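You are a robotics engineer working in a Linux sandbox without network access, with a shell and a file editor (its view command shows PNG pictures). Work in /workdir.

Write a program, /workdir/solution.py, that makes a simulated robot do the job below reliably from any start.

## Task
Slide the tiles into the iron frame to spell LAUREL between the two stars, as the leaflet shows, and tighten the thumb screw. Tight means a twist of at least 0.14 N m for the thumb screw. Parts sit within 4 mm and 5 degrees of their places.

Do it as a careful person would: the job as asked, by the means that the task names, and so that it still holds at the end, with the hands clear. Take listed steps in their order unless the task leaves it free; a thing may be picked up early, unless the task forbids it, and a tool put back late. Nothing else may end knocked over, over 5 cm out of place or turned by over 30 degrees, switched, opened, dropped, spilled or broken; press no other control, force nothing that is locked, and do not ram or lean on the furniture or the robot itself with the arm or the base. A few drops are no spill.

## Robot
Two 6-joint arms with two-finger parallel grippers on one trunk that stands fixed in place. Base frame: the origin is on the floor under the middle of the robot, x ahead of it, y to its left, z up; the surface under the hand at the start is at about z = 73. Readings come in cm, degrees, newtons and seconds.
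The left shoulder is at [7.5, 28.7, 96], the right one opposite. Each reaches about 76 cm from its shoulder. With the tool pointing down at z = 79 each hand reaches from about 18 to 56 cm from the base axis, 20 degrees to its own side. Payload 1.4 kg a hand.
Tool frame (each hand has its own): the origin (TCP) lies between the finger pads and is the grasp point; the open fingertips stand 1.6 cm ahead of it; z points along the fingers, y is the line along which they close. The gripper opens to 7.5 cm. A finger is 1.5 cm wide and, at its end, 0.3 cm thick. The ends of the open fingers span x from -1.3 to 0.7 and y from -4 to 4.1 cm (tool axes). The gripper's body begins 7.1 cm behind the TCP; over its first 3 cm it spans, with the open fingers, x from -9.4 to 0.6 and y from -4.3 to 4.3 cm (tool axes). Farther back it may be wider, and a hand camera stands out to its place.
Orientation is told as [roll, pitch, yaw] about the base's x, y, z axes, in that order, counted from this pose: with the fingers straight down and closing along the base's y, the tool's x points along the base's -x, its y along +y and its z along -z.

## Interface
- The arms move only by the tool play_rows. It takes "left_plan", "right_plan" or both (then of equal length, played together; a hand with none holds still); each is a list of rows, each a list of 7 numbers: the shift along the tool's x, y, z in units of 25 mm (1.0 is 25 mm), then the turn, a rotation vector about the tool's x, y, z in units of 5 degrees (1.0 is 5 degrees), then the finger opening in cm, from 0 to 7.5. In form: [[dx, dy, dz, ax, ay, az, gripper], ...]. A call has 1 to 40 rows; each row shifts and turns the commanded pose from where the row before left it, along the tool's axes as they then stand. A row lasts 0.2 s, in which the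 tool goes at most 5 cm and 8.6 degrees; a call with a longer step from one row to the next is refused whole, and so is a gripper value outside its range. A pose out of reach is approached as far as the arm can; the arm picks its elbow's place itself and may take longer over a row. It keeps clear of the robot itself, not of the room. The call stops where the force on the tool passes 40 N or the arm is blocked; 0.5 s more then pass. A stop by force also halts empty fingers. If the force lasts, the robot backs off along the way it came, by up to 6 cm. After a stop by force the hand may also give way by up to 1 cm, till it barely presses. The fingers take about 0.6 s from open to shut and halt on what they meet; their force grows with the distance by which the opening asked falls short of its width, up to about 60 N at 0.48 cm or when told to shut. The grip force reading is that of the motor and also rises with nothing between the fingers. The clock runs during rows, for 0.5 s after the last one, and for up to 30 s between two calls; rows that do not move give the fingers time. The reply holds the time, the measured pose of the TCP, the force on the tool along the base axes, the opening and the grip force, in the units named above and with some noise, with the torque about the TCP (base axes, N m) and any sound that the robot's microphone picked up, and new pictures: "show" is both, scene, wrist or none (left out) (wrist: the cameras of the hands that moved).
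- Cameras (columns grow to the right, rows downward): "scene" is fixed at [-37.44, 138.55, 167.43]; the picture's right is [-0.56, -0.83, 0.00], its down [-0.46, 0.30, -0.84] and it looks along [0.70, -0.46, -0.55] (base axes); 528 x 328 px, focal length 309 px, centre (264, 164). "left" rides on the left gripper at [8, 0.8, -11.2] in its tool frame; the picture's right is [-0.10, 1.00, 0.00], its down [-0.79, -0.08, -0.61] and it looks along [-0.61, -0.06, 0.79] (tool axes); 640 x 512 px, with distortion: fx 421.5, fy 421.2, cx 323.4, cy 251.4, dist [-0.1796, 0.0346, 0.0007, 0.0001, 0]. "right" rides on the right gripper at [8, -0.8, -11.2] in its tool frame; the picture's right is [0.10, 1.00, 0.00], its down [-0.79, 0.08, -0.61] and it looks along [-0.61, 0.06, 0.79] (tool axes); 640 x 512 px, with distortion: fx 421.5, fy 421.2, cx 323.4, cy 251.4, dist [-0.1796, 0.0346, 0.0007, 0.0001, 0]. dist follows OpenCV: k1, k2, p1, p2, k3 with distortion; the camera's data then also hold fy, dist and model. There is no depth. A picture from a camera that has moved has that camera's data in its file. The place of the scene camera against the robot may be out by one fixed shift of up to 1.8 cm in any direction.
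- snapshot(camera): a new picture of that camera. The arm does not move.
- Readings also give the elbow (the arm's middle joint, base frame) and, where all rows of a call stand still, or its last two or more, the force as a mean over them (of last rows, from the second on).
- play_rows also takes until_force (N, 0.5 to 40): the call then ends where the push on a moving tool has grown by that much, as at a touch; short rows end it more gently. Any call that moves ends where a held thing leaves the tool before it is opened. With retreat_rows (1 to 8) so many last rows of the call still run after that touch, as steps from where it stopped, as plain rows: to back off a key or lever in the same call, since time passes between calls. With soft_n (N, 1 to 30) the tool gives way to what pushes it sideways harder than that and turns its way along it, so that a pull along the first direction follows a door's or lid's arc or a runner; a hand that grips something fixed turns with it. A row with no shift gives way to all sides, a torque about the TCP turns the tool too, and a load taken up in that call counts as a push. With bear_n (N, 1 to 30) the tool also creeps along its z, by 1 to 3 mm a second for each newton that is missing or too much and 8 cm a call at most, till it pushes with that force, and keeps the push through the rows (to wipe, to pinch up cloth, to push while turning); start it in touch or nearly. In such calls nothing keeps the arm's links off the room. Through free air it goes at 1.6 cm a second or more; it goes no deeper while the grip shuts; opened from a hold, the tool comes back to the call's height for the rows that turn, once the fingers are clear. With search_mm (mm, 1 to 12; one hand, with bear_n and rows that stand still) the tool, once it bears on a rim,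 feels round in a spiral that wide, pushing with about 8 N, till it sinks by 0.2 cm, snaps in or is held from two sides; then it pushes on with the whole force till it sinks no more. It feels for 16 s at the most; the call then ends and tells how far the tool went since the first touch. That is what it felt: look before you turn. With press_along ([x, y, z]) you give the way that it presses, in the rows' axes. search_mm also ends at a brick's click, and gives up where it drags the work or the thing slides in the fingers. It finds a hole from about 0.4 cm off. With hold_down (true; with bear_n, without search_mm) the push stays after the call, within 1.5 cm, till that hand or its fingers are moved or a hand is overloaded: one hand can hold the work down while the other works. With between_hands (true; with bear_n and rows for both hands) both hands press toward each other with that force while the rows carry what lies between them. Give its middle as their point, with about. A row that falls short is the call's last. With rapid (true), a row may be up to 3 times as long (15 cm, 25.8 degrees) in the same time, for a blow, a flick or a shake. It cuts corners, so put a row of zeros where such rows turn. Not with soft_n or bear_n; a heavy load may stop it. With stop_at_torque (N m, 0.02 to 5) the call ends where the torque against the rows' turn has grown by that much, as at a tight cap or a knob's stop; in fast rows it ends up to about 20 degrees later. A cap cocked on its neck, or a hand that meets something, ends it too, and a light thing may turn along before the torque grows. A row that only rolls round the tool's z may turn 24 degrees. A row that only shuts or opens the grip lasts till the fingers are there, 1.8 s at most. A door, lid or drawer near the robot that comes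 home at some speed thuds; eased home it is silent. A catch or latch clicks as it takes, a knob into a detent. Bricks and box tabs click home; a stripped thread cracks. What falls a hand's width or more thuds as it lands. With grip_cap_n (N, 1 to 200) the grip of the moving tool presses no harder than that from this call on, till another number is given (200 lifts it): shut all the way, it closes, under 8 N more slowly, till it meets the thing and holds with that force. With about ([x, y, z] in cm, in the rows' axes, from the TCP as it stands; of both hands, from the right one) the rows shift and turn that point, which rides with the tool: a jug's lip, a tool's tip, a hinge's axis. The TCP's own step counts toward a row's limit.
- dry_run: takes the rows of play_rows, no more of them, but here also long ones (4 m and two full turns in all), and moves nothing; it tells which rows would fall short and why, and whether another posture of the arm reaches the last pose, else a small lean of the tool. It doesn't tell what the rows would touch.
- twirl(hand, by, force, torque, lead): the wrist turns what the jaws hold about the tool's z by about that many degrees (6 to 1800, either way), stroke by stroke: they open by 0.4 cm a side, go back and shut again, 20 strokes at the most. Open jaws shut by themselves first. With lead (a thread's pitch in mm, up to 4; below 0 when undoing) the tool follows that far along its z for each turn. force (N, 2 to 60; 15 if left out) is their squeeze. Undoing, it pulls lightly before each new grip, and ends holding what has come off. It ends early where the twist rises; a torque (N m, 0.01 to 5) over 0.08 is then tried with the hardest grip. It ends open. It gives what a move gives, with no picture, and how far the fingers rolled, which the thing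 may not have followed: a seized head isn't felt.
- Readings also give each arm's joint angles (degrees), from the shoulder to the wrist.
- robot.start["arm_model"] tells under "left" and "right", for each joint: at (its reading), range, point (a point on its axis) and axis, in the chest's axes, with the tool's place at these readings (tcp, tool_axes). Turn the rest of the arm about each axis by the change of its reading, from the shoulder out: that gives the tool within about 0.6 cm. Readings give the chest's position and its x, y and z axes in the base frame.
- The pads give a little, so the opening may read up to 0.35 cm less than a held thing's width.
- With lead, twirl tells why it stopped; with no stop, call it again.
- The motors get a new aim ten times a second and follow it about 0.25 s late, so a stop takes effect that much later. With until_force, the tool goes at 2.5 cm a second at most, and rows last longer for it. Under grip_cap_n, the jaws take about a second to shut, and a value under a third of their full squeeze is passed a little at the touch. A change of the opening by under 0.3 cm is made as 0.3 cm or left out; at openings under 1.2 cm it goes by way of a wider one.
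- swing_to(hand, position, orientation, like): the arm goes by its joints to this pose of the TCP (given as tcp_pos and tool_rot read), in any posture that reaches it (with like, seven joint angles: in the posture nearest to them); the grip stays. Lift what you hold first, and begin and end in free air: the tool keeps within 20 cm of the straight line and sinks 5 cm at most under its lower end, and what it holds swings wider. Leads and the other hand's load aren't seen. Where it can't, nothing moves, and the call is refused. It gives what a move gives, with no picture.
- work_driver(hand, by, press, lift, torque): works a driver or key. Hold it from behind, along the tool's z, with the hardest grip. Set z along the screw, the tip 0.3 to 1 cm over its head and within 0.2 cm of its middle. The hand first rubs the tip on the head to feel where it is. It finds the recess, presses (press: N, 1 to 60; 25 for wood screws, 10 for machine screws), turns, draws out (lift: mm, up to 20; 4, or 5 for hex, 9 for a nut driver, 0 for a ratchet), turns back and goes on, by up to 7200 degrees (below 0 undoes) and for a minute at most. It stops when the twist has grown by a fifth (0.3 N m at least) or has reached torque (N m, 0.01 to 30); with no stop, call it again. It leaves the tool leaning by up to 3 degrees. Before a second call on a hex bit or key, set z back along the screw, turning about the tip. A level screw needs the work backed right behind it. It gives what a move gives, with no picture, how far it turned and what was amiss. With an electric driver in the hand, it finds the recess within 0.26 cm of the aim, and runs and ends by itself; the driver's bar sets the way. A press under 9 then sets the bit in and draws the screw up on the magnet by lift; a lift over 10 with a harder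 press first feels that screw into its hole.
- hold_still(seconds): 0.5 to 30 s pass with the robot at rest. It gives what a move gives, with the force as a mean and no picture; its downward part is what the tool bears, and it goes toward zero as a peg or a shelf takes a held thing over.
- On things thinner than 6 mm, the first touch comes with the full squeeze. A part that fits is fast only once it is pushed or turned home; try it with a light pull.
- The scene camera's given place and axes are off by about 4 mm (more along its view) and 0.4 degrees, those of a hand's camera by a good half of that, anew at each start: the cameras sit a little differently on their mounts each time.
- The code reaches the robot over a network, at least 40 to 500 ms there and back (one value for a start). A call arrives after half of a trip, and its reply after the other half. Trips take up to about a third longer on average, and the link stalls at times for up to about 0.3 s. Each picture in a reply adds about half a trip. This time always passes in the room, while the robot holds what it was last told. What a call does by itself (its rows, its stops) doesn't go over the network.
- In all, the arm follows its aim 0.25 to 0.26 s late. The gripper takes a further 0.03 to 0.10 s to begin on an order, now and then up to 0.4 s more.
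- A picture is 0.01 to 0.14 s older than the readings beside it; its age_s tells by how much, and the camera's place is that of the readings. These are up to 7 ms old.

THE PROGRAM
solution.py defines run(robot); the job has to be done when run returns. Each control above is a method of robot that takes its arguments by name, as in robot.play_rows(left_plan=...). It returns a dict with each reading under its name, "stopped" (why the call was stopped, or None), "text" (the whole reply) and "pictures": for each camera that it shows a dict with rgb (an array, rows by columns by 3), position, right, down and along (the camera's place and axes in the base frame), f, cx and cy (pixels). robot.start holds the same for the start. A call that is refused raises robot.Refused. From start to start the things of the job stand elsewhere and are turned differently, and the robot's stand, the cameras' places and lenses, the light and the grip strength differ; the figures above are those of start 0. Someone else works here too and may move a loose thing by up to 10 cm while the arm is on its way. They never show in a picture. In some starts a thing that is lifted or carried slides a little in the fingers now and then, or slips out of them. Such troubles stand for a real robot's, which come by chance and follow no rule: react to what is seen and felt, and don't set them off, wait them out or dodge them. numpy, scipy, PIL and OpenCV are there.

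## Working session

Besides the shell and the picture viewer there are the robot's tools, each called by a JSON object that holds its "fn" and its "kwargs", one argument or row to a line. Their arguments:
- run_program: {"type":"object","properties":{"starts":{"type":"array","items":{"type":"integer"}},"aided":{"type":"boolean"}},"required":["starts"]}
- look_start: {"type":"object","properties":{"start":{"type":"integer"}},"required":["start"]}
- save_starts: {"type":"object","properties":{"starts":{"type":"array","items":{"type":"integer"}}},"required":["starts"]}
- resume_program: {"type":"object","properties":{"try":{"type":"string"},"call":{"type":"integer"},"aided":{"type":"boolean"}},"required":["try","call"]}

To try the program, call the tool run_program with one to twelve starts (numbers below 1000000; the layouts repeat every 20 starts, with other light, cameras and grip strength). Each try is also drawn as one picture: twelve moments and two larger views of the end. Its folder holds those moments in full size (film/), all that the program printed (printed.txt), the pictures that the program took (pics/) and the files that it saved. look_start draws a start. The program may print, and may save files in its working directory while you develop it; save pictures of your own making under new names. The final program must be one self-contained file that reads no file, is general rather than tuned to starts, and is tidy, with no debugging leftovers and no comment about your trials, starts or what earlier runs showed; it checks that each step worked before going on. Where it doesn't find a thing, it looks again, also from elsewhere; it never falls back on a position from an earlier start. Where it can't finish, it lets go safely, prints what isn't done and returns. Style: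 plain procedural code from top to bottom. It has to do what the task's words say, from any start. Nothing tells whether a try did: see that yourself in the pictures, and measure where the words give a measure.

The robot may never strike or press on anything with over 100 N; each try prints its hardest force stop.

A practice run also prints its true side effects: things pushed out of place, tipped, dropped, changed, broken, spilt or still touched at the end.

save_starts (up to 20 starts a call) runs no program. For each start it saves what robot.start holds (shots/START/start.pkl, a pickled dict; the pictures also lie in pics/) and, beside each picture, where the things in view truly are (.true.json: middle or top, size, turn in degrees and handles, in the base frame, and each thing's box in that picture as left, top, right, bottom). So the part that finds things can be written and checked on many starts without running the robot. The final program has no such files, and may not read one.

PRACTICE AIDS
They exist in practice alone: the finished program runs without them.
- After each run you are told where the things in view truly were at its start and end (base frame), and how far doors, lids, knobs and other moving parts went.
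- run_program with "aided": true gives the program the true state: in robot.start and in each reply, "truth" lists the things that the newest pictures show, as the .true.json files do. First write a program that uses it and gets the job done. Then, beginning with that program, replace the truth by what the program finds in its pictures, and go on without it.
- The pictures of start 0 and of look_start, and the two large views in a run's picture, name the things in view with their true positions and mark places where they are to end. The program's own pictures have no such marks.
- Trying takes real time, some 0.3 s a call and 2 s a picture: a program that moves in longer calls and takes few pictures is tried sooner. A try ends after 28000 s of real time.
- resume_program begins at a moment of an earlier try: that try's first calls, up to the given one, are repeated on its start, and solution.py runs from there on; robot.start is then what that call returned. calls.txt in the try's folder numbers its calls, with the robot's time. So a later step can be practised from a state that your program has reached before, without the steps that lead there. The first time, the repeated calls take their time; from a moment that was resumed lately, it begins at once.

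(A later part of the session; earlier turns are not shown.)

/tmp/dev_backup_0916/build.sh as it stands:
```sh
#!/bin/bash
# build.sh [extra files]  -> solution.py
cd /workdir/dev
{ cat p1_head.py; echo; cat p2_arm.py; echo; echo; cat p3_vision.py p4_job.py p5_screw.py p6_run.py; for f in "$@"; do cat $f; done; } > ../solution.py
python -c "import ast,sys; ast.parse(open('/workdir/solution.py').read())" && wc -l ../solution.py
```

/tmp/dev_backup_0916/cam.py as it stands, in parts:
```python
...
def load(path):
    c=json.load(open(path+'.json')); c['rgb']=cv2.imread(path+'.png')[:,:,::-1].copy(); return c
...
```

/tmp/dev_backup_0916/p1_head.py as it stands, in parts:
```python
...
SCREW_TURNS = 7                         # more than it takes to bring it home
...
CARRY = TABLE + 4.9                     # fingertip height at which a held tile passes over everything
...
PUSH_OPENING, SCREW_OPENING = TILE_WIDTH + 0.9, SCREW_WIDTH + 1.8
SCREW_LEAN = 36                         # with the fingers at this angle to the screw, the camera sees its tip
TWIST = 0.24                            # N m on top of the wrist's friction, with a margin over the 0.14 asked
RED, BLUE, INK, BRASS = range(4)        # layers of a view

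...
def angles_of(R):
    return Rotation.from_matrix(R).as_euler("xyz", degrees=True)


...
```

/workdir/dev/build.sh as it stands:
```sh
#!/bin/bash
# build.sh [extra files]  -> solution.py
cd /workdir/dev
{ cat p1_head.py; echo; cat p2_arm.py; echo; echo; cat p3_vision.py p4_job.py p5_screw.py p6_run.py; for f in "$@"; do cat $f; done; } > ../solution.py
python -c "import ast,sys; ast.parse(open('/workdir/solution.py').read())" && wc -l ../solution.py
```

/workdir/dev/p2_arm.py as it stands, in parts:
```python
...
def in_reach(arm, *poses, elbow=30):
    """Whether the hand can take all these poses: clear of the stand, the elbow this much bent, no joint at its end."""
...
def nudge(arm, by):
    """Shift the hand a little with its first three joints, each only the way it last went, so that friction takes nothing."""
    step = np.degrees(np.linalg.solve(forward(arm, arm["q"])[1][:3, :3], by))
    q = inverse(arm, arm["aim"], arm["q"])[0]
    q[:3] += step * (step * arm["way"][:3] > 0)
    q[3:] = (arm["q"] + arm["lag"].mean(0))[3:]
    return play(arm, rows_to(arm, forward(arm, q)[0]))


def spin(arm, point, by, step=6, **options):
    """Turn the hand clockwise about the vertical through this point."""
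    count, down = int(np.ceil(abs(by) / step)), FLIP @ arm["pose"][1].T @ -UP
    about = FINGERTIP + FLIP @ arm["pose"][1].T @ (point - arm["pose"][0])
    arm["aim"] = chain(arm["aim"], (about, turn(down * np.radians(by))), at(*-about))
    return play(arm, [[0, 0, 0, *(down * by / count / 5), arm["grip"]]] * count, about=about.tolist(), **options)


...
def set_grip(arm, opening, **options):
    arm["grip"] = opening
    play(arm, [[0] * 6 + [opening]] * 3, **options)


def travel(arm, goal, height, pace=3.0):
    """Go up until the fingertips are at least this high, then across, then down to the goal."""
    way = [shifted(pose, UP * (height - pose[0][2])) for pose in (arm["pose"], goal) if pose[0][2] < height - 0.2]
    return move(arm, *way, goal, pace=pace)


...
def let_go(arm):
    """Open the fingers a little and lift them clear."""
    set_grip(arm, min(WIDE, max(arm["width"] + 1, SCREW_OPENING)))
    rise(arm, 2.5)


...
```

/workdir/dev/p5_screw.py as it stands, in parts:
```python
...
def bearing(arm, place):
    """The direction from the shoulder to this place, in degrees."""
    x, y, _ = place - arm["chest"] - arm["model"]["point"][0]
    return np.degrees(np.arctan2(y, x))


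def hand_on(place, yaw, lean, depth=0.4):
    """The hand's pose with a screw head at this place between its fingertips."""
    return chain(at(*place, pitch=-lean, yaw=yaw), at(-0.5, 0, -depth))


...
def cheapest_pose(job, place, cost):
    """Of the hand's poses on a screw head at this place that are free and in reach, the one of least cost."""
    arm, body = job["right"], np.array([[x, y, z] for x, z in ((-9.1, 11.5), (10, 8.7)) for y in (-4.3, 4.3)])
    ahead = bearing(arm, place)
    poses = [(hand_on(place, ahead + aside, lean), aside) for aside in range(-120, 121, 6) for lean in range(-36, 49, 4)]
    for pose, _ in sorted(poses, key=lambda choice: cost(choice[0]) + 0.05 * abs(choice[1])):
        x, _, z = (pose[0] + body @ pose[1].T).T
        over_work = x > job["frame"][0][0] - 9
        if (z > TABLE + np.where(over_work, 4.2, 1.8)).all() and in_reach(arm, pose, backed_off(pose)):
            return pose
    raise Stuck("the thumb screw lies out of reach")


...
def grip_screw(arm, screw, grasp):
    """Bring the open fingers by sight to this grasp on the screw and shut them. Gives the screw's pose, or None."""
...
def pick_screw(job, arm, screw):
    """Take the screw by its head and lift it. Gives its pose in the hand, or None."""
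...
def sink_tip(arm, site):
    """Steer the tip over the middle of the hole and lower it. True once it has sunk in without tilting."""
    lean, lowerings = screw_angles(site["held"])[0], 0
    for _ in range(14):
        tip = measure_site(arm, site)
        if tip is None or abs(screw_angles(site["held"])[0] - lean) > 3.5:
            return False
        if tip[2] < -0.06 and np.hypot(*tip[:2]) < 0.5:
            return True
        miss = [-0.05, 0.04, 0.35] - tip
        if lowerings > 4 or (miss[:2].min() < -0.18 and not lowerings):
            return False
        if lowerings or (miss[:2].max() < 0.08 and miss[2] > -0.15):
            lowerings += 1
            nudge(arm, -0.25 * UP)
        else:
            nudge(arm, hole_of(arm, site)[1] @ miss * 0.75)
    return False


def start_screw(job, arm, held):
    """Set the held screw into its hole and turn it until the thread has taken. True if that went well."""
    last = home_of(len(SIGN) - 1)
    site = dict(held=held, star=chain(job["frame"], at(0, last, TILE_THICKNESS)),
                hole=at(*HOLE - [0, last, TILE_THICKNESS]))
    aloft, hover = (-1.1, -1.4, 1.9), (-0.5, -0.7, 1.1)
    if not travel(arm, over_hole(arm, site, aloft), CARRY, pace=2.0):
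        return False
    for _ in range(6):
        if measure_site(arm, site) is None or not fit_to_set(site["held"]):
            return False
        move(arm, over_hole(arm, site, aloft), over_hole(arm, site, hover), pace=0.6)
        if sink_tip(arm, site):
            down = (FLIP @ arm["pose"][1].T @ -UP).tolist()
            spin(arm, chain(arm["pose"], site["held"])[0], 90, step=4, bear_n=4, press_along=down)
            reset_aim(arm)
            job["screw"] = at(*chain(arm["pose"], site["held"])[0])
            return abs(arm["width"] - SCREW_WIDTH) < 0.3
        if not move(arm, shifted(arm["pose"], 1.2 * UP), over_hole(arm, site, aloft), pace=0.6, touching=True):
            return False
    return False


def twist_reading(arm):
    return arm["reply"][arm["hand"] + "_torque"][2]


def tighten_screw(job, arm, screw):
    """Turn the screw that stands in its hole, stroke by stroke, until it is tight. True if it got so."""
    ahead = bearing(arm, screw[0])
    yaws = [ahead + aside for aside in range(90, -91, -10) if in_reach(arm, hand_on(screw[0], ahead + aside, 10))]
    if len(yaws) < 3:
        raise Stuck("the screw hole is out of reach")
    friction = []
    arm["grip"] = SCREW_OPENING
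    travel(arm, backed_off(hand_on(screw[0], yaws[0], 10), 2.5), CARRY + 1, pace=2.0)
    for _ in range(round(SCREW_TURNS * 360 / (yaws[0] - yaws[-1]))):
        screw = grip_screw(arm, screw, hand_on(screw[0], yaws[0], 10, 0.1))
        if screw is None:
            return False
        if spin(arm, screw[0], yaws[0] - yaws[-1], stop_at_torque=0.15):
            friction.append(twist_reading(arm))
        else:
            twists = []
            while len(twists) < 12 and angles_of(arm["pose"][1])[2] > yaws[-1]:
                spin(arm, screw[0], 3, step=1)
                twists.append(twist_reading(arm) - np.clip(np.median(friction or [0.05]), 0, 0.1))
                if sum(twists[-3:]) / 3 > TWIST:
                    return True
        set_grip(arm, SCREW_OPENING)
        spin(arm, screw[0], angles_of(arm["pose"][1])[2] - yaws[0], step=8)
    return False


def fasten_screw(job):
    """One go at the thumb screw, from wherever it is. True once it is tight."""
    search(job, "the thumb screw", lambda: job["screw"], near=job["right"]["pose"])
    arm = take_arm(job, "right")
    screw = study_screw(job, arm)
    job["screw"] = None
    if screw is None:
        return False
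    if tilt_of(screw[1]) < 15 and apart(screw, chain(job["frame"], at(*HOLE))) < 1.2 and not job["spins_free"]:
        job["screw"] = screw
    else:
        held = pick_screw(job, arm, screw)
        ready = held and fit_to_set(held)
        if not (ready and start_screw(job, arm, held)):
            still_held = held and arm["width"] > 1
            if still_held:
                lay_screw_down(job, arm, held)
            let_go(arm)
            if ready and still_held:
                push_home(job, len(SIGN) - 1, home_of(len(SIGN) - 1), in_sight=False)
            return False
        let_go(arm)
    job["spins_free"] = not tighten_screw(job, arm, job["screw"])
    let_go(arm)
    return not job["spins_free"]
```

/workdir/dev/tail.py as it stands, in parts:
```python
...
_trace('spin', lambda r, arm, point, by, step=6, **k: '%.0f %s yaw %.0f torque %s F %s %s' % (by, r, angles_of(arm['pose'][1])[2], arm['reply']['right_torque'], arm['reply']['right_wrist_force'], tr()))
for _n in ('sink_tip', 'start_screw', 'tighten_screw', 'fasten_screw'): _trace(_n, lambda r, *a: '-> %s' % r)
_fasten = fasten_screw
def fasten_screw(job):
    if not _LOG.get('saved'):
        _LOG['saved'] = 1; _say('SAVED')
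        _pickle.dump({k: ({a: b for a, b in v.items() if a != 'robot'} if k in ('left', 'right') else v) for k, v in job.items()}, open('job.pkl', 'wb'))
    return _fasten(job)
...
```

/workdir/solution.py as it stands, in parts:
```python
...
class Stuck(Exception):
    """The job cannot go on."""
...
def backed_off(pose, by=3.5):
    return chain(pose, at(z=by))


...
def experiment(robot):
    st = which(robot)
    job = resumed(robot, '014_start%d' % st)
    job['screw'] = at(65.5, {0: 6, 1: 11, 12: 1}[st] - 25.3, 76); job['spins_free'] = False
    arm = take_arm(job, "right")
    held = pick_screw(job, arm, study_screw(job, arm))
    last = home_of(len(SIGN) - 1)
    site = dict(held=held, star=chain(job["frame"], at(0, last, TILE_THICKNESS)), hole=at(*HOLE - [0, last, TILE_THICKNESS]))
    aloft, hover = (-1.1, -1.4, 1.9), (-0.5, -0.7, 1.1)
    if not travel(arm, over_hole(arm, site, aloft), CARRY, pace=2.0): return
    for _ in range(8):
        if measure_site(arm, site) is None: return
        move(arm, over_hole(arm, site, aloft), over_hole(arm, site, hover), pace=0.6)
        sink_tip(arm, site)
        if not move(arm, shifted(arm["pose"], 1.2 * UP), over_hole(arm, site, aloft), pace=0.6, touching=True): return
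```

```bash
cd /workdir && for d in runs/032_*; do echo == $d; grep -E "spin|tighten_screw|fasten_screw|start_screw|grip_screw" $d/printed.txt | cut -c1-170 | tail -34; done
```

```text
== runs/032_start22
[416 788s] grip_screw w 2.65 grip 49.5
[417 798s] spin 180 True yaw -61 torque [0.14, -0.26, 0.05] F [1.1, 1.7, 2.6] T[46.9, -8.1, 76.0] t0 y112.0
[419 804s] spin -179 True yaw 117 torque [-0.01, 0.0, -0.03] F [1.0, 0.2, 0.1] T[46.9, -8.1, 76.0] t0 y112.0
[420 804s] fit_screw grip_screw [47.84 -7.24 77.08] tilt 2 head 90 in hand [1.13 0.76 0.36] [10. -2.] w 4.45 s:0.83/57 T[46.9, -8.1, 76.0] t0 y112.0
[422 806s] fit_screw grip_screw [47.87 -7.29 77.16] tilt 3 head 115 in hand [0.5  0.03 0.28] [13.  0.] w 4.45 s:0.91/74 T[46.9, -8.1, 76.0] t0 y112.0
[423 808s] grip_screw w 2.65 grip 48.5
[424 816s] spin 180 True yaw -61 torque [0.0, 0.02, 0.04] F [-1.1, -0.6, 0.5] T[46.9, -8.1, 76.0] t0 y-68.0
[426 823s] spin -179 True yaw 117 torque [-0.04, -0.06, -0.06] F [-1.2, -0.6, -0.2] T[46.9, -8.1, 76.0] t0 y-68.0
[427 823s] fit_screw grip_screw [47.92 -7.37 77.04] tilt 2 head 91 in hand [ 0.34  0.78 -0.16] [12. -3.] w 4.45 s:0.85/61 T[46.9, -8.1, 76.0] t0 y-68.0
[429 824s] fit_screw grip_screw [47.92 -7.48 77.08] tilt 2 head 108 in hand [0.53 0.04 0.16] [12. -0.] w 4.45 s:0.82/66 T[46.9, -8.1, 76.0] t0 y-68.0
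[430 826s] grip_screw w 2.65 grip 50.3
[431 834s] spin 180 True yaw -61 torque [0.16, -0.32, 0.03] F [-1.4, -0.8, 0.7] T[46.9, -8.1, 75.9] t0 y112.0
[433 841s] spin -179 True yaw 116 torque [-0.01, 0.01, -0.03] F [2.4, 1.8, 0.8] T[46.9, -8.1, 75.9] t0 y112.0
[434 841s] fit_screw grip_screw [47.86 -7.26 77.05] tilt 2 head 105 in hand [1.19 0.62 0.49] [10. -1.] w 4.45 s:0.81/66 T[46.9, -8.1, 75.9] t0 y112.0
[436 842s] fit_screw grip_screw [47.83 -7.23 77.03] tilt 2 head 125 in hand [0.69 0.01 0.11] [12.  0.] w 4.45 s:0.75/60 T[46.9, -8.1, 75.9] t0 y112.0
[437 844s] grip_screw w 2.65 grip 50.0
[438 851s] spin 180 True yaw -61 torque [0.14, -0.09, 0.08] F [0.0, -1.1, -0.4] T[46.9, -8.1, 75.9] t0 y-67.0
[440 858s] spin -179 True yaw 117 torque [-0.01, -0.03, -0.04] F [-1.3, -0.8, -0.5] T[46.9, -8.1, 75.9] t0 y-67.0
[441 858s] fit_screw grip_screw [47.88 -7.27 76.99] tilt 3 head 109 in hand [ 0.54  0.31 -0.09] [12. -1.] w 4.45 s:0.85/69 T[46.9, -8.1, 75.9] t0 y-67.0
[443 859s] fit_screw grip_screw [47.91 -7.36 76.96] tilt 2 head 119 in hand [ 0.55  0.12 -0.14] [12. -0.] w 4.45 s:0.82/67 T[46.9, -8.1, 75.9] t0 y-67.0
[444 861s] grip_screw w 2.65 grip 50.3
[446 866s] spin 180 False yaw 40 torque [-0.01, -0.03, 0.01] F [-0.1, -0.9, -0.2] T[46.9, -8.1, 75.8] t0 y-144.0
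[447 868s] spin 3 True yaw 39 torque [0.08, 0.06, 0.21] F [-0.6, 0.0, -0.5] T[46.9, -8.1, 75.8] t0 y-145.0
[448 869s] spin 3 True yaw 36 torque [0.08, 0.05, 0.17] F [-0.6, -1.1, -0.9] T[46.9, -8.1, 75.8] t0 y-148.0
[449 870s] spin 3 True yaw 33 torque [0.12, 0.03, 0.26] F [-2.8, -1.1, 1.9] T[46.9, -8.1, 75.8] t0 y-151.0
[450 872s] spin 3 True yaw 30 torque [-0.04, 0.04, 0.3] F [4.2, 2.2, 1.0] T[46.9, -8.1, 75.8] t0 y-154.0
[451 873s] spin 3 True yaw 27 torque [0.13, 0.01, 0.26] F [-3.9, -3.8, -0.9] T[46.9, -8.1, 75.8] t0 y-157.0
[452 874s] spin 3 True yaw 24 torque [-0.01, -0.01, 0.26] F [-0.8, -1.1, 0.3] T[46.9, -8.1, 75.8] t0 y-158.0
[453 876s] spin 3 True yaw 21 torque [-0.01, 0.0, 0.26] F [0.7, -1.1, -0.1] T[46.9, -8.1, 75.8] t0 y-158.0
[454 877s] spin 3 True yaw 18 torque [0.02, 0.02, 0.24] F [0.5, -0.3, 0.0] T[46.9, -8.1, 75.8] t0 y-158.0
[455 878s] spin 3 True yaw 15 torque [0.01, 0.03, 0.32] F [-1.1, -1.7, -0.9] T[46.9, -8.1, 75.8] t0 y-158.0
[456 879s] spin 3 True yaw 13 torque [0.04, 0.0, 0.4] F [1.5, 0.2, 1.0] T[46.9, -8.1, 75.8] t0 y-158.0
[456 879s] tighten_screw -> True
[458 882s] fasten_screw -> True
== runs/032_start27
[446 926s] fit_screw grip_screw [46.98 -3.45 76.09] tilt 2 head 96 in hand [ 0.51 -0.19  0.27] [12. -1.] w 4.46 s:0.80/66 T[46.8, -3.1, 76.1] t0 y11.0
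[447 928s] grip_screw w 2.66 grip 45.9
[448 935s] spin 180 True yaw -57 torque [0.02, -0.05, 0.06] F [3.6, -0.1, -0.2] T[46.8, -3.1, 76.0] t0 y-169.0
[450 943s] spin -180 True yaw 122 torque [-0.01, -0.06, 0.01] F [-3.1, -1.6, 1.5] T[46.8, -3.1, 76.0] t0 y-169.0
[451 943s] fit_screw grip_screw [47.02 -3.59 76.1 ] tilt 2 head 120 in hand [0.27 0.46 0.69] [13. -1.] w 4.46 s:0.78/62 T[46.8, -3.1, 76.0] t0 y-169.0
[453 945s] fit_screw grip_screw [47.19 -3.74 76.24] tilt 3 head 119 in hand [ 0.45 -0.25  0.35] [13.  0.] w 4.46 s:0.82/66 T[46.8, -3.1, 76.0] t0 y-169.0
[455 947s] fit_screw grip_screw [47.18 -3.7  76.16] tilt 3 head 122 in hand [ 0.54 -0.04 -0.01] [12.  0.] w 4.46 s:0.77/63 T[46.8, -3.1, 76.0] t0 y-169.0
[456 950s] grip_screw w 2.66 grip 45.9
[457 958s] spin 180 True yaw -57 torque [0.1, -0.26, 0.03] F [1.4, 0.8, 0.7] T[46.8, -3.1, 76.0] t0 y11.0
[459 965s] spin -179 True yaw 121 torque [-0.01, 0.03, -0.03] F [3.0, 2.2, -0.5] T[46.8, -3.1, 76.0] t0 y11.0
[460 965s] fit_screw grip_screw [46.97 -3.37 76.01] tilt 1 head 117 in hand [ 1.63 -0.76  0.66] [9. 2.] w 4.46 s:0.79/54 T[46.8, -3.1, 76.0] t0 y11.0
[462 968s] fit_screw grip_screw [47.06 -3.74 76.18] tilt 3 head 123 in hand [ 0.87 -0.28  0.57] [11.  1.] w 4.46 s:0.68/54 T[46.8, -3.1, 76.0] t0 y11.0
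[464 970s] fit_screw grip_screw [47.13 -3.65 76.08] tilt 3 head 105 in hand [ 0.54 -0.05 -0.09] [12. -1.] w 4.46 s:0.71/58 T[46.8, -3.1, 76.0] t0 y11.0
[465 973s] grip_screw w 2.66 grip 46.1
[466 980s] spin 180 True yaw -57 torque [0.07, -0.06, 0.06] F [-2.9, -1.2, -1.2] T[46.8, -3.1, 75.9] t0 y-168.0
[468 987s] spin -180 True yaw 122 torque [0.0, -0.02, -0.02] F [-3.2, -1.9, 0.7] T[46.8, -3.1, 75.9] t0 y-168.0
[469 987s] fit_screw grip_screw [46.99 -3.55 76.02] tilt 2 head 128 in hand [ 0.83 -0.56 -0.63] [12.  2.] w 4.46 s:0.79/65 T[46.8, -3.1, 75.9] t0 y-168.0
[471 990s] fit_screw grip_screw [46.97 -3.48 75.98] tilt 3 head 129 in hand [0.47 0.35 0.  ] [12. -0.] w 4.46 s:0.75/61 T[46.8, -3.1, 75.9] t0 y-168.0
[473 992s] fit_screw grip_screw [47.11 -3.54 76.08] tilt 3 head 117 in hand [ 0.53 -0.12  0.18] [12. -0.] w 4.46 s:0.72/59 T[46.8, -3.1, 75.9] t0 y-168.0
[474 995s] grip_screw w 2.66 grip 46.4
[475 1002s] spin 180 True yaw -57 torque [0.03, -0.03, 0.06] F [0.5, 0.8, 0.2] T[46.8, -3.1, 75.9] t0 y12.0
[477 1009s] spin -180 True yaw 122 torque [0.04, -0.03, -0.02] F [-2.0, -1.3, -0.3] T[46.8, -3.1, 75.9] t0 y12.0
[478 1009s] fit_screw grip_screw [47.1  -3.44 76.  ] tilt 3 head 112 in hand [ 0.59  0.01 -0.23] [13. -1.] w 4.46 s:0.71/58 T[46.8, -3.1, 75.9] t0 y12.0
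[480 1011s] fit_screw grip_screw [47.   -3.47 75.96] tilt 2 head 125 in hand [ 0.65 -0.07  0.15] [12.  1.] w 4.46 s:0.78/63 T[46.8, -3.1, 75.9] t0 y12.0
[481 1014s] grip_screw w 2.66 grip 45.8
[483 1020s] spin 180 False yaw 42 torque [0.0, 0.0, -0.04] F [-0.4, -0.7, 0.4] T[46.8, -3.1, 75.8] t0 y-68.0
[484 1021s] spin 3 True yaw 41 torque [0.07, 0.14, 0.2] F [2.4, 1.0, 1.1] T[46.8, -3.1, 75.8] t0 y-69.0
[485 1023s] spin 3 True yaw 38 torque [0.09, 0.1, 0.21] F [3.3, 1.5, 1.0] T[46.8, -3.1, 75.8] t0 y-72.0
[486 1024s] spin 3 True yaw 35 torque [0.01, -0.02, 0.23] F [-2.8, -2.6, -0.2] T[46.8, -3.1, 75.8] t0 y-75.0
[487 1026s] spin 3 True yaw 33 torque [0.0, 0.02, 0.25] F [-1.5, -1.8, -0.7] T[46.8, -3.1, 75.8] t0 y-77.0
[488 1028s] spin 3 True yaw 29 torque [0.1, 0.0, 0.24] F [-1.3, -2.1, -1.8] T[46.8, -3.1, 75.8] t0 y-81.0
[489 1029s] spin 3 True yaw 28 torque [0.01, 0.05, 0.48] F [-1.5, -1.8, -0.6] T[46.8, -3.1, 75.8] t0 y-82.0
[489 1029s] tighten_screw -> True
[491 1033s] fasten_screw -> True
== runs/032_start29
[444 781s] fit_screw grip_screw [46.59 -3.11 76.55] tilt 3 head 103 in hand [ 0.48  0.07 -0.65] [13. -1.] w 4.44 s:0.83/67 T[46.8, -3.1, 76.1] t0 y47.0
[446 782s] fit_screw grip_screw [46.51 -3.08 76.42] tilt 2 head 130 in hand [0.71 0.16 0.03] [12. -0.] w 4.44 s:0.80/64 T[46.8, -3.1, 76.1] t0 y47.0
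[448 784s] fit_screw grip_screw [46.54 -3.09 76.52] tilt 2 head 108 in hand [ 0.61 -0.14  0.25] [12. -0.] w 4.44 s:0.86/69 T[46.8, -3.1, 76.1] t0 y47.0
[449 785s] grip_screw w 2.66 grip 49.8
[450 793s] spin 180 True yaw -56 torque [-0.14, 0.18, 0.12] F [1.9, -0.4, 0.4] T[46.8, -3.0, 76.0] t0 y-133.0
[452 800s] spin -180 True yaw 122 torque [-0.02, 0.01, -0.03] F [2.9, 2.9, -0.8] T[46.8, -3.0, 76.0] t0 y-133.0
[453 800s] fit_screw grip_screw [46.51 -3.04 76.47] tilt 3 head 118 in hand [ 0.65 -0.24  0.53] [13.  0.] w 4.44 s:0.84/66 T[46.8, -3.0, 76.0] t0 y-133.0
[455 801s] fit_screw grip_screw [46.52 -3.12 76.46] tilt 3 head 101 in hand [ 0.59 -0.11  0.16] [12. -1.] w 4.44 s:0.78/62 T[46.8, -3.0, 76.0] t0 y-133.0
[456 803s] grip_screw w 2.66 grip 49.3
[457 812s] spin 180 True yaw -55 torque [-0.09, 0.04, 0.03] F [-0.7, -0.2, 0.6] T[46.8, -3.0, 76.0] t0 y49.0
[459 818s] spin -179 True yaw 123 torque [0.01, -0.04, -0.02] F [-2.1, -2.0, -0.9] T[46.8, -3.0, 76.0] t0 y49.0
[460 818s] fit_screw grip_screw [46.55 -3.07 76.42] tilt 3 head 99 in hand [ 0.52  0.03 -0.78] [13. -2.] w 4.44 s:0.83/67 T[46.8, -3.0, 76.0] t0 y49.0
[462 820s] fit_screw grip_screw [46.55 -3.09 76.33] tilt 2 head 105 in hand [ 0.6   0.57 -0.33] [11. -2.] w 4.44 s:0.75/61 T[46.8, -3.0, 76.0] t0 y49.0
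[464 821s] fit_screw grip_screw [46.49 -3.08 76.35] tilt 2 head 102 in hand [ 0.56  0.16 -0.03] [12. -1.] w 4.44 s:0.85/68 T[46.8, -3.0, 76.0] t0 y49.0
[465 823s] grip_screw w 2.66 grip 49.9
[466 830s] spin 180 True yaw -56 torque [-0.09, 0.0, 0.06] F [1.8, 1.0, 3.3] T[46.8, -3.0, 75.9] t0 y-131.0
[468 837s] spin -179 True yaw 122 torque [0.0, -0.03, -0.06] F [-2.8, -1.0, -0.5] T[46.8, -3.0, 75.9] t0 y-131.0
[469 837s] fit_screw grip_screw [46.43 -3.06 76.26] tilt 2 head 97 in hand [ 0.52 -0.35  0.19] [13. -0.] w 4.44 s:0.81/65 T[46.8, -3.0, 75.9] t0 y-131.0
[471 838s] fit_screw grip_screw [46.56 -3.03 76.39] tilt 2 head 94 in hand [0.55 0.13 0.37] [11. -2.] w 4.44 s:0.76/61 T[46.8, -3.0, 75.9] t0 y-131.0
[473 840s] fit_screw grip_screw [46.56 -3.19 76.32] tilt 3 head 107 in hand [0.47 0.02 0.12] [12. -1.] w 4.44 s:0.82/66 T[46.8, -3.0, 75.9] t0 y-131.0
[474 842s] grip_screw w 2.66 grip 49.7
[475 848s] spin 180 True yaw -56 torque [-0.15, 0.1, 0.05] F [3.1, 1.2, 2.2] T[46.8, -3.0, 75.9] t0 y50.0
[477 855s] spin -180 True yaw 122 torque [0.0, -0.07, -0.02] F [-0.4, -0.3, 0.4] T[46.8, -3.0, 75.9] t0 y50.0
[478 855s] fit_screw grip_screw [46.43 -2.99 76.19] tilt 2 head 71 in hand [ 1.06 -0.35  0.35] [11. -1.] w 4.44 s:0.68/54 T[46.8, -3.0, 75.9] t0 y50.0
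[480 857s] fit_screw grip_screw [46.53 -3.03 76.36] tilt 2 head 145 in hand [0.6  0.14 0.33] [12.  0.] w 4.44 s:0.77/62 T[46.8, -3.0, 75.9] t0 y50.0
[481 859s] grip_screw w 2.66 grip 49.5
[483 864s] spin 180 False yaw 38 torque [0.04, -0.01, -0.01] F [-0.1, -0.2, -0.2] T[46.8, -3.0, 75.8] t0 y-36.0
[484 865s] spin 3 True yaw 37 torque [0.06, 0.11, 0.18] F [2.2, 0.0, 0.4] T[46.8, -3.0, 75.8] t0 y-37.0
[485 866s] spin 3 True yaw 34 torque [0.21, 0.2, 0.24] F [1.7, 0.7, 1.1] T[46.8, -3.0, 75.8] t0 y-40.0
[486 868s] spin 3 True yaw 32 torque [-0.04, 0.07, 0.28] F [1.2, 0.4, 0.3] T[46.8, -3.0, 75.8] t0 y-43.0
[487 869s] spin 3 True yaw 28 torque [0.18, 0.07, 0.24] F [-1.8, -2.1, 0.4] T[46.8, -3.0, 75.8] t0 y-46.0
[488 870s] spin 3 True yaw 26 torque [0.12, 0.03, 0.4] F [-3.2, -1.5, 0.1] T[46.8, -3.0, 75.8] t0 y-48.0
[488 870s] tighten_screw -> True
[490 873s] fasten_screw -> True
== runs/032_start35
[315 571s] spin -179 True yaw 111 torque [-0.03, -0.01, 0.0] F [-0.9, -0.6, -0.5] T[46.9, -13.1, 76.0] t0 y-162.0
[316 571s] fit_screw grip_screw [ 46.72 -13.38  76.21] tilt 3 head 119 in hand [ 0.68 -0.67  0.58] [13.  2.] w 4.44 s:0.84/66 T[46.9, -13.1, 76.0] t0 y-162.0
[318 572s] fit_screw grip_screw [ 46.79 -13.37  76.3 ] tilt 2 head 111 in hand [0.3  0.36 0.1 ] [12. -1.] w 4.44 s:0.72/58 T[46.9, -13.1, 76.0] t0 y-162.0
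[320 574s] fit_screw grip_screw [ 46.84 -13.55  76.25] tilt 3 head 97 in hand [0.3  0.24 0.09] [13. -1.] w 4.44 s:0.77/63 T[46.9, -13.1, 76.0] t0 y-162.0
[322 575s] fit_screw grip_screw [ 46.84 -13.62  76.24] tilt 3 head 112 in hand [0.3  0.19 0.11] [13. -1.] w 4.44 s:0.81/66 T[46.9, -13.1, 76.0] t0 y-162.0
[324 578s] grip_screw w 2.67 grip 52.0
[325 586s] spin 180 True yaw -68 torque [0.03, -0.08, 0.02] F [-0.5, -0.4, 1.8] T[46.9, -13.1, 76.0] t0 y18.0
[327 592s] spin -180 True yaw 110 torque [-0.03, -0.03, -0.03] F [0.8, -0.4, -0.4] T[46.9, -13.1, 76.0] t0 y18.0
[328 592s] fit_screw grip_screw [ 46.74 -13.37  76.16] tilt 2 head 106 in hand [ 0.85 -0.77  0.28] [12.  2.] w 4.44 s:0.82/56 T[46.9, -13.1, 76.0] t0 y18.0
[330 594s] fit_screw grip_screw [ 46.83 -13.37  76.21] tilt 2 head 104 in hand [ 0.26  0.35 -0.1 ] [12. -1.] w 4.44 s:0.77/63 T[46.9, -13.1, 76.0] t0 y18.0
[332 595s] fit_screw grip_screw [ 46.83 -13.55  76.13] tilt 2 head 97 in hand [ 0.18  0.2  -0.13] [13. -1.] w 4.44 s:0.70/58 T[46.9, -13.1, 76.0] t0 y18.0
[334 597s] fit_screw grip_screw [ 46.94 -13.62  76.22] tilt 3 head 109 in hand [ 0.28 -0.02  0.17] [13. -0.] w 4.44 s:0.78/64 T[46.9, -13.1, 76.0] t0 y18.0
[335 598s] grip_screw w 2.67 grip 51.2
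[336 605s] spin 180 True yaw -68 torque [0.19, -0.4, 0.07] F [-2.7, -0.2, 0.7] T[46.9, -13.1, 75.9] t0 y-162.0
[338 612s] spin -179 True yaw 110 torque [0.0, -0.01, -0.02] F [2.8, 0.2, -0.9] T[46.9, -13.1, 75.9] t0 y-161.0
[339 612s] fit_screw grip_screw [ 46.79 -13.32  76.13] tilt 3 head 101 in hand [ 1.43 -0.42  0.74] [11.  1.] w 4.46 s:0.76/59 T[46.9, -13.1, 75.9] t0 y-161.0
[341 614s] fit_screw grip_screw [ 46.75 -13.36  76.14] tilt 2 head 86 in hand [0.14 0.08 0.01] [12. -1.] w 4.44 s:0.83/68 T[46.9, -13.1, 75.9] t0 y-161.0
[343 615s] fit_screw grip_screw [ 46.79 -13.56  76.06] tilt 3 head 88 in hand [ 0.22 -0.    0.11] [12. -1.] w 4.44 s:0.86/71 T[46.9, -13.1, 75.9] t0 y-161.0
[345 616s] fit_screw grip_screw [ 46.84 -13.62  76.13] tilt 2 head 89 in hand [0.2  0.04 0.14] [12. -1.] w 4.44 s:0.83/68 T[46.9, -13.1, 75.9] t0 y-161.0
[347 619s] grip_screw w 2.67 grip 51.9
[348 626s] spin 180 True yaw -68 torque [0.04, -0.07, 0.06] F [0.1, 0.3, 0.7] T[46.9, -13.1, 75.9] t0 y19.0
[350 633s] spin -179 True yaw 110 torque [-0.02, -0.02, -0.02] F [0.5, -0.5, -0.1] T[46.9, -13.1, 75.9] t0 y19.0
[351 633s] fit_screw grip_screw [ 46.76 -13.4   76.1 ] tilt 3 head 97 in hand [ 1.04 -0.56  0.45] [12.  1.] w 4.46 s:0.78/62 T[46.9, -13.1, 75.9] t0 y19.0
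[353 634s] fit_screw grip_screw [ 46.8  -13.34  76.12] tilt 3 head 98 in hand [ 0.35  0.18 -0.  ] [13. -2.] w 4.46 s:0.84/70 T[46.9, -13.1, 75.9] t0 y19.0
[354 636s] grip_screw w 2.67 grip 52.3
[356 641s] spin 180 False yaw 28 torque [0.0, -0.01, -0.01] F [0.3, 0.5, -0.3] T[46.9, -13.1, 75.8] t0 y-65.0
[357 643s] spin 3 True yaw 27 torque [0.02, 0.03, 0.18] F [-0.1, -0.9, -0.3] T[46.9, -13.1, 75.8] t0 y-66.0
[358 644s] spin 3 True yaw 24 torque [0.23, 0.17, 0.24] F [1.4, -0.3, 0.0] T[46.9, -13.1, 75.8] t0 y-69.0
[359 645s] spin 3 True yaw 21 torque [0.17, 0.1, 0.28] F [0.9, -0.1, -0.1] T[46.9, -13.1, 75.8] t0 y-72.0
[360 646s] spin 3 True yaw 18 torque [0.22, 0.05, 0.27] F [-0.3, -2.1, 0.1] T[46.9, -13.1, 75.8] t0 y-74.0
[361 648s] spin 3 True yaw 15 torque [0.23, 0.07, 0.23] F [1.4, -0.2, 0.2] T[46.9, -13.1, 75.8] t0 y-77.0
[362 649s] spin 3 True yaw 14 torque [0.04, 0.01, 0.53] F [-1.9, -0.7, 0.1] T[46.9, -13.1, 75.8] t0 y-78.0
[362 649s] tighten_screw -> True
[364 652s] fasten_screw -> True
```

```bash
cd /workdir/dev && cp -r /workdir/dev /tmp/dev_backup_1120 && python - <<'EOF'
import re
s = open('p5_screw.py').read()
a = s.index('def twist_reading(arm):')
b = s.index('def fasten_screw(job):')
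s = s[:a] + '''def twist_reading(arm):
    return arm["reply"][arm["hand"] + "_torque"][2]


def wind_home(arm, screw, friction):
    """Turn the gripped screw on by up to 30 degrees, in small steps till it stops firmly. Gives the twist it bore."""
    twists = []
    while len(twists) < 15 and max(twists, default=0) < FIRM_TWIST:
        spin(arm, screw[0], 2, step=1)
        twists.append(twist_reading(arm) - friction)
    return np.mean(twists[-4:])


def tighten_screw(job, arm, screw):
    """Turn the screw that stands in its hole, stroke by stroke, until it is tight. True if it got so."""
    ahead = bearing(arm, screw[0])
    yaws = [ahead + aside for aside in range(90, -121, -10) if in_reach(arm, hand_on(screw[0], ahead + aside, 10))]
    if len(yaws) < 7:
        raise Stuck("the screw hole is out of reach")
    stroke, friction, twist = yaws[0] - yaws[-1] - 30, [0.05], 0.0
    arm["grip"] = SCREW_OPENING
    travel(arm, backed_off(hand_on(screw[0], yaws[0], 10), 2.5), CARRY + 1, pace=2.0)
    for _ in range(round(SCREW_TURNS * 360 / stroke)):
        screw = grip_screw(arm, screw, hand_on(screw[0], yaws[0], 10, 0.1))
        if screw is None:
            return False
        if twist < TWIST / 2 and spin(arm, screw[0], stroke, stop_at_torque=0.15):
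            friction.append(twist_reading(arm))
        else:
            twist = wind_home(arm, screw, np.clip(np.median(friction), 0, 0.1))
            if twist > TWIST:
                return True
        set_grip(arm, SCREW_OPENING)
        spin(arm, screw[0], angles_of(arm["pose"][1])[2] - yaws[0], step=8)
    if twist > TWIST / 2:
        raise Stuck("the fingers slip on the thumb screw")
    job["spins_free"] = True
    return False


''' + s[b:]
s = s.replace('''        held = pick_screw(job, arm, screw)
        ready =''', '''        job["spins_free"] = False
        held = pick_screw(job, arm, screw)
        ready =''')
s = s.replace('''    job["spins_free"] = not tighten_screw(job, arm, job["screw"])
    let_go(arm)
    return not job["spins_free"]
''', '''    tight = tighten_screw(job, arm, job["screw"])
    let_go(arm)
    return tight
''')
s = s.replace('''        miss = [-0.05, 0.04, 0.35] - tip
        if lowerings > 4 or (miss[:2].min() < -0.18 and not lowerings):
            return False
''', '''        miss = [-0.07, 0.04, 0.35] - tip
        if lowerings > 3 or miss[:2].min() < (-0.33 if lowerings else -0.18):
            return False
''')
s = s.replace('''@ miss * 0.75)''', '''@ miss * 0.65)''')
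s = s.replace('''    for _ in range(6):
        if measure_site''', '''    for _ in range(8):
        if measure_site''')
open('p5_screw.py', 'w').write(s)
s = open('p1_head.py').read()
s = s.replace('''TWIST = 0.24                            # N m on top of the wrist's friction, with a margin over the 0.14 asked
''', '''TWIST, FIRM_TWIST = 0.17, 0.3           # N m on top of the wrist's friction: tight with a margin, and no more needed
''')
open('p1_head.py', 'w').write(s)
s = open('p2_arm.py').read()
s = s.replace('''    """Shift the hand a little with its first three joints, each only the way it last went, so that friction takes nothing."""
''', '''    """Shift the hand a little with its first three joints, each only the way it last went, which friction allows."""
''')
open('p2_arm.py', 'w').write(s)
s = open('tail.py').read()
s = s.replace("for _n in ('sink_tip',", "for _n in ('wind_home', 'sink_tip',")
open('tail.py', 'w').write(s)
EOF
./build.sh && awk 'length > 120 {print FILENAME": "FNR": "length}' ../solution.py; python -m pyflakes ../solution.py 2>&1 | head; python - <<'EOF'
import pickle,glob
s=pickle.load(open('/workdir/shots/0/start.pkl','rb'))
print(s['arm_model']['right']['range'])
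EOF
grep -h -A3 "spin 1[0-9][0-9] False" /workdir/runs/0[12]*/printed.txt | grep spin | cut -c1-110 | head -60
```

```text
1337 ../solution.py
../solution.py: 1081: 121
python3.13: No module named pyflakes
[[-148.0, 173.0], [-88.0, 118.0], [0.0, 0.0], [2.0, 175.0], [-88.0, 88.0], [2.0, 178.0], [-118.0, 118.0]]
```

```bash
cd /workdir/dev && sed -n 1081p ../solution.py && python - <<'EOF'
s = open('p5_screw.py').read()
s = s.replace('''    poses = [(hand_on(place, ahead + aside, lean), aside) for aside in range(-120, 121, 6) for lean in range(-36, 49, 4)]
''', '''    poses = [(hand_on(place, ahead + aside, lean), aside)
             for aside in range(-120, 121, 6) for lean in range(-36, 49, 4)]
''')
open('p5_screw.py', 'w').write(s)
EOF
./build.sh && awk 'length > 120 {print FILENAME": "FNR": "length}' ../solution.py; ./build.sh tail.py
```

```text
    poses = [(hand_on(place, ahead + aside, lean), aside) for aside in range(-120, 121, 6) for lean in range(-36, 49, 4)]
1338 ../solution.py
1435 ../solution.py
```

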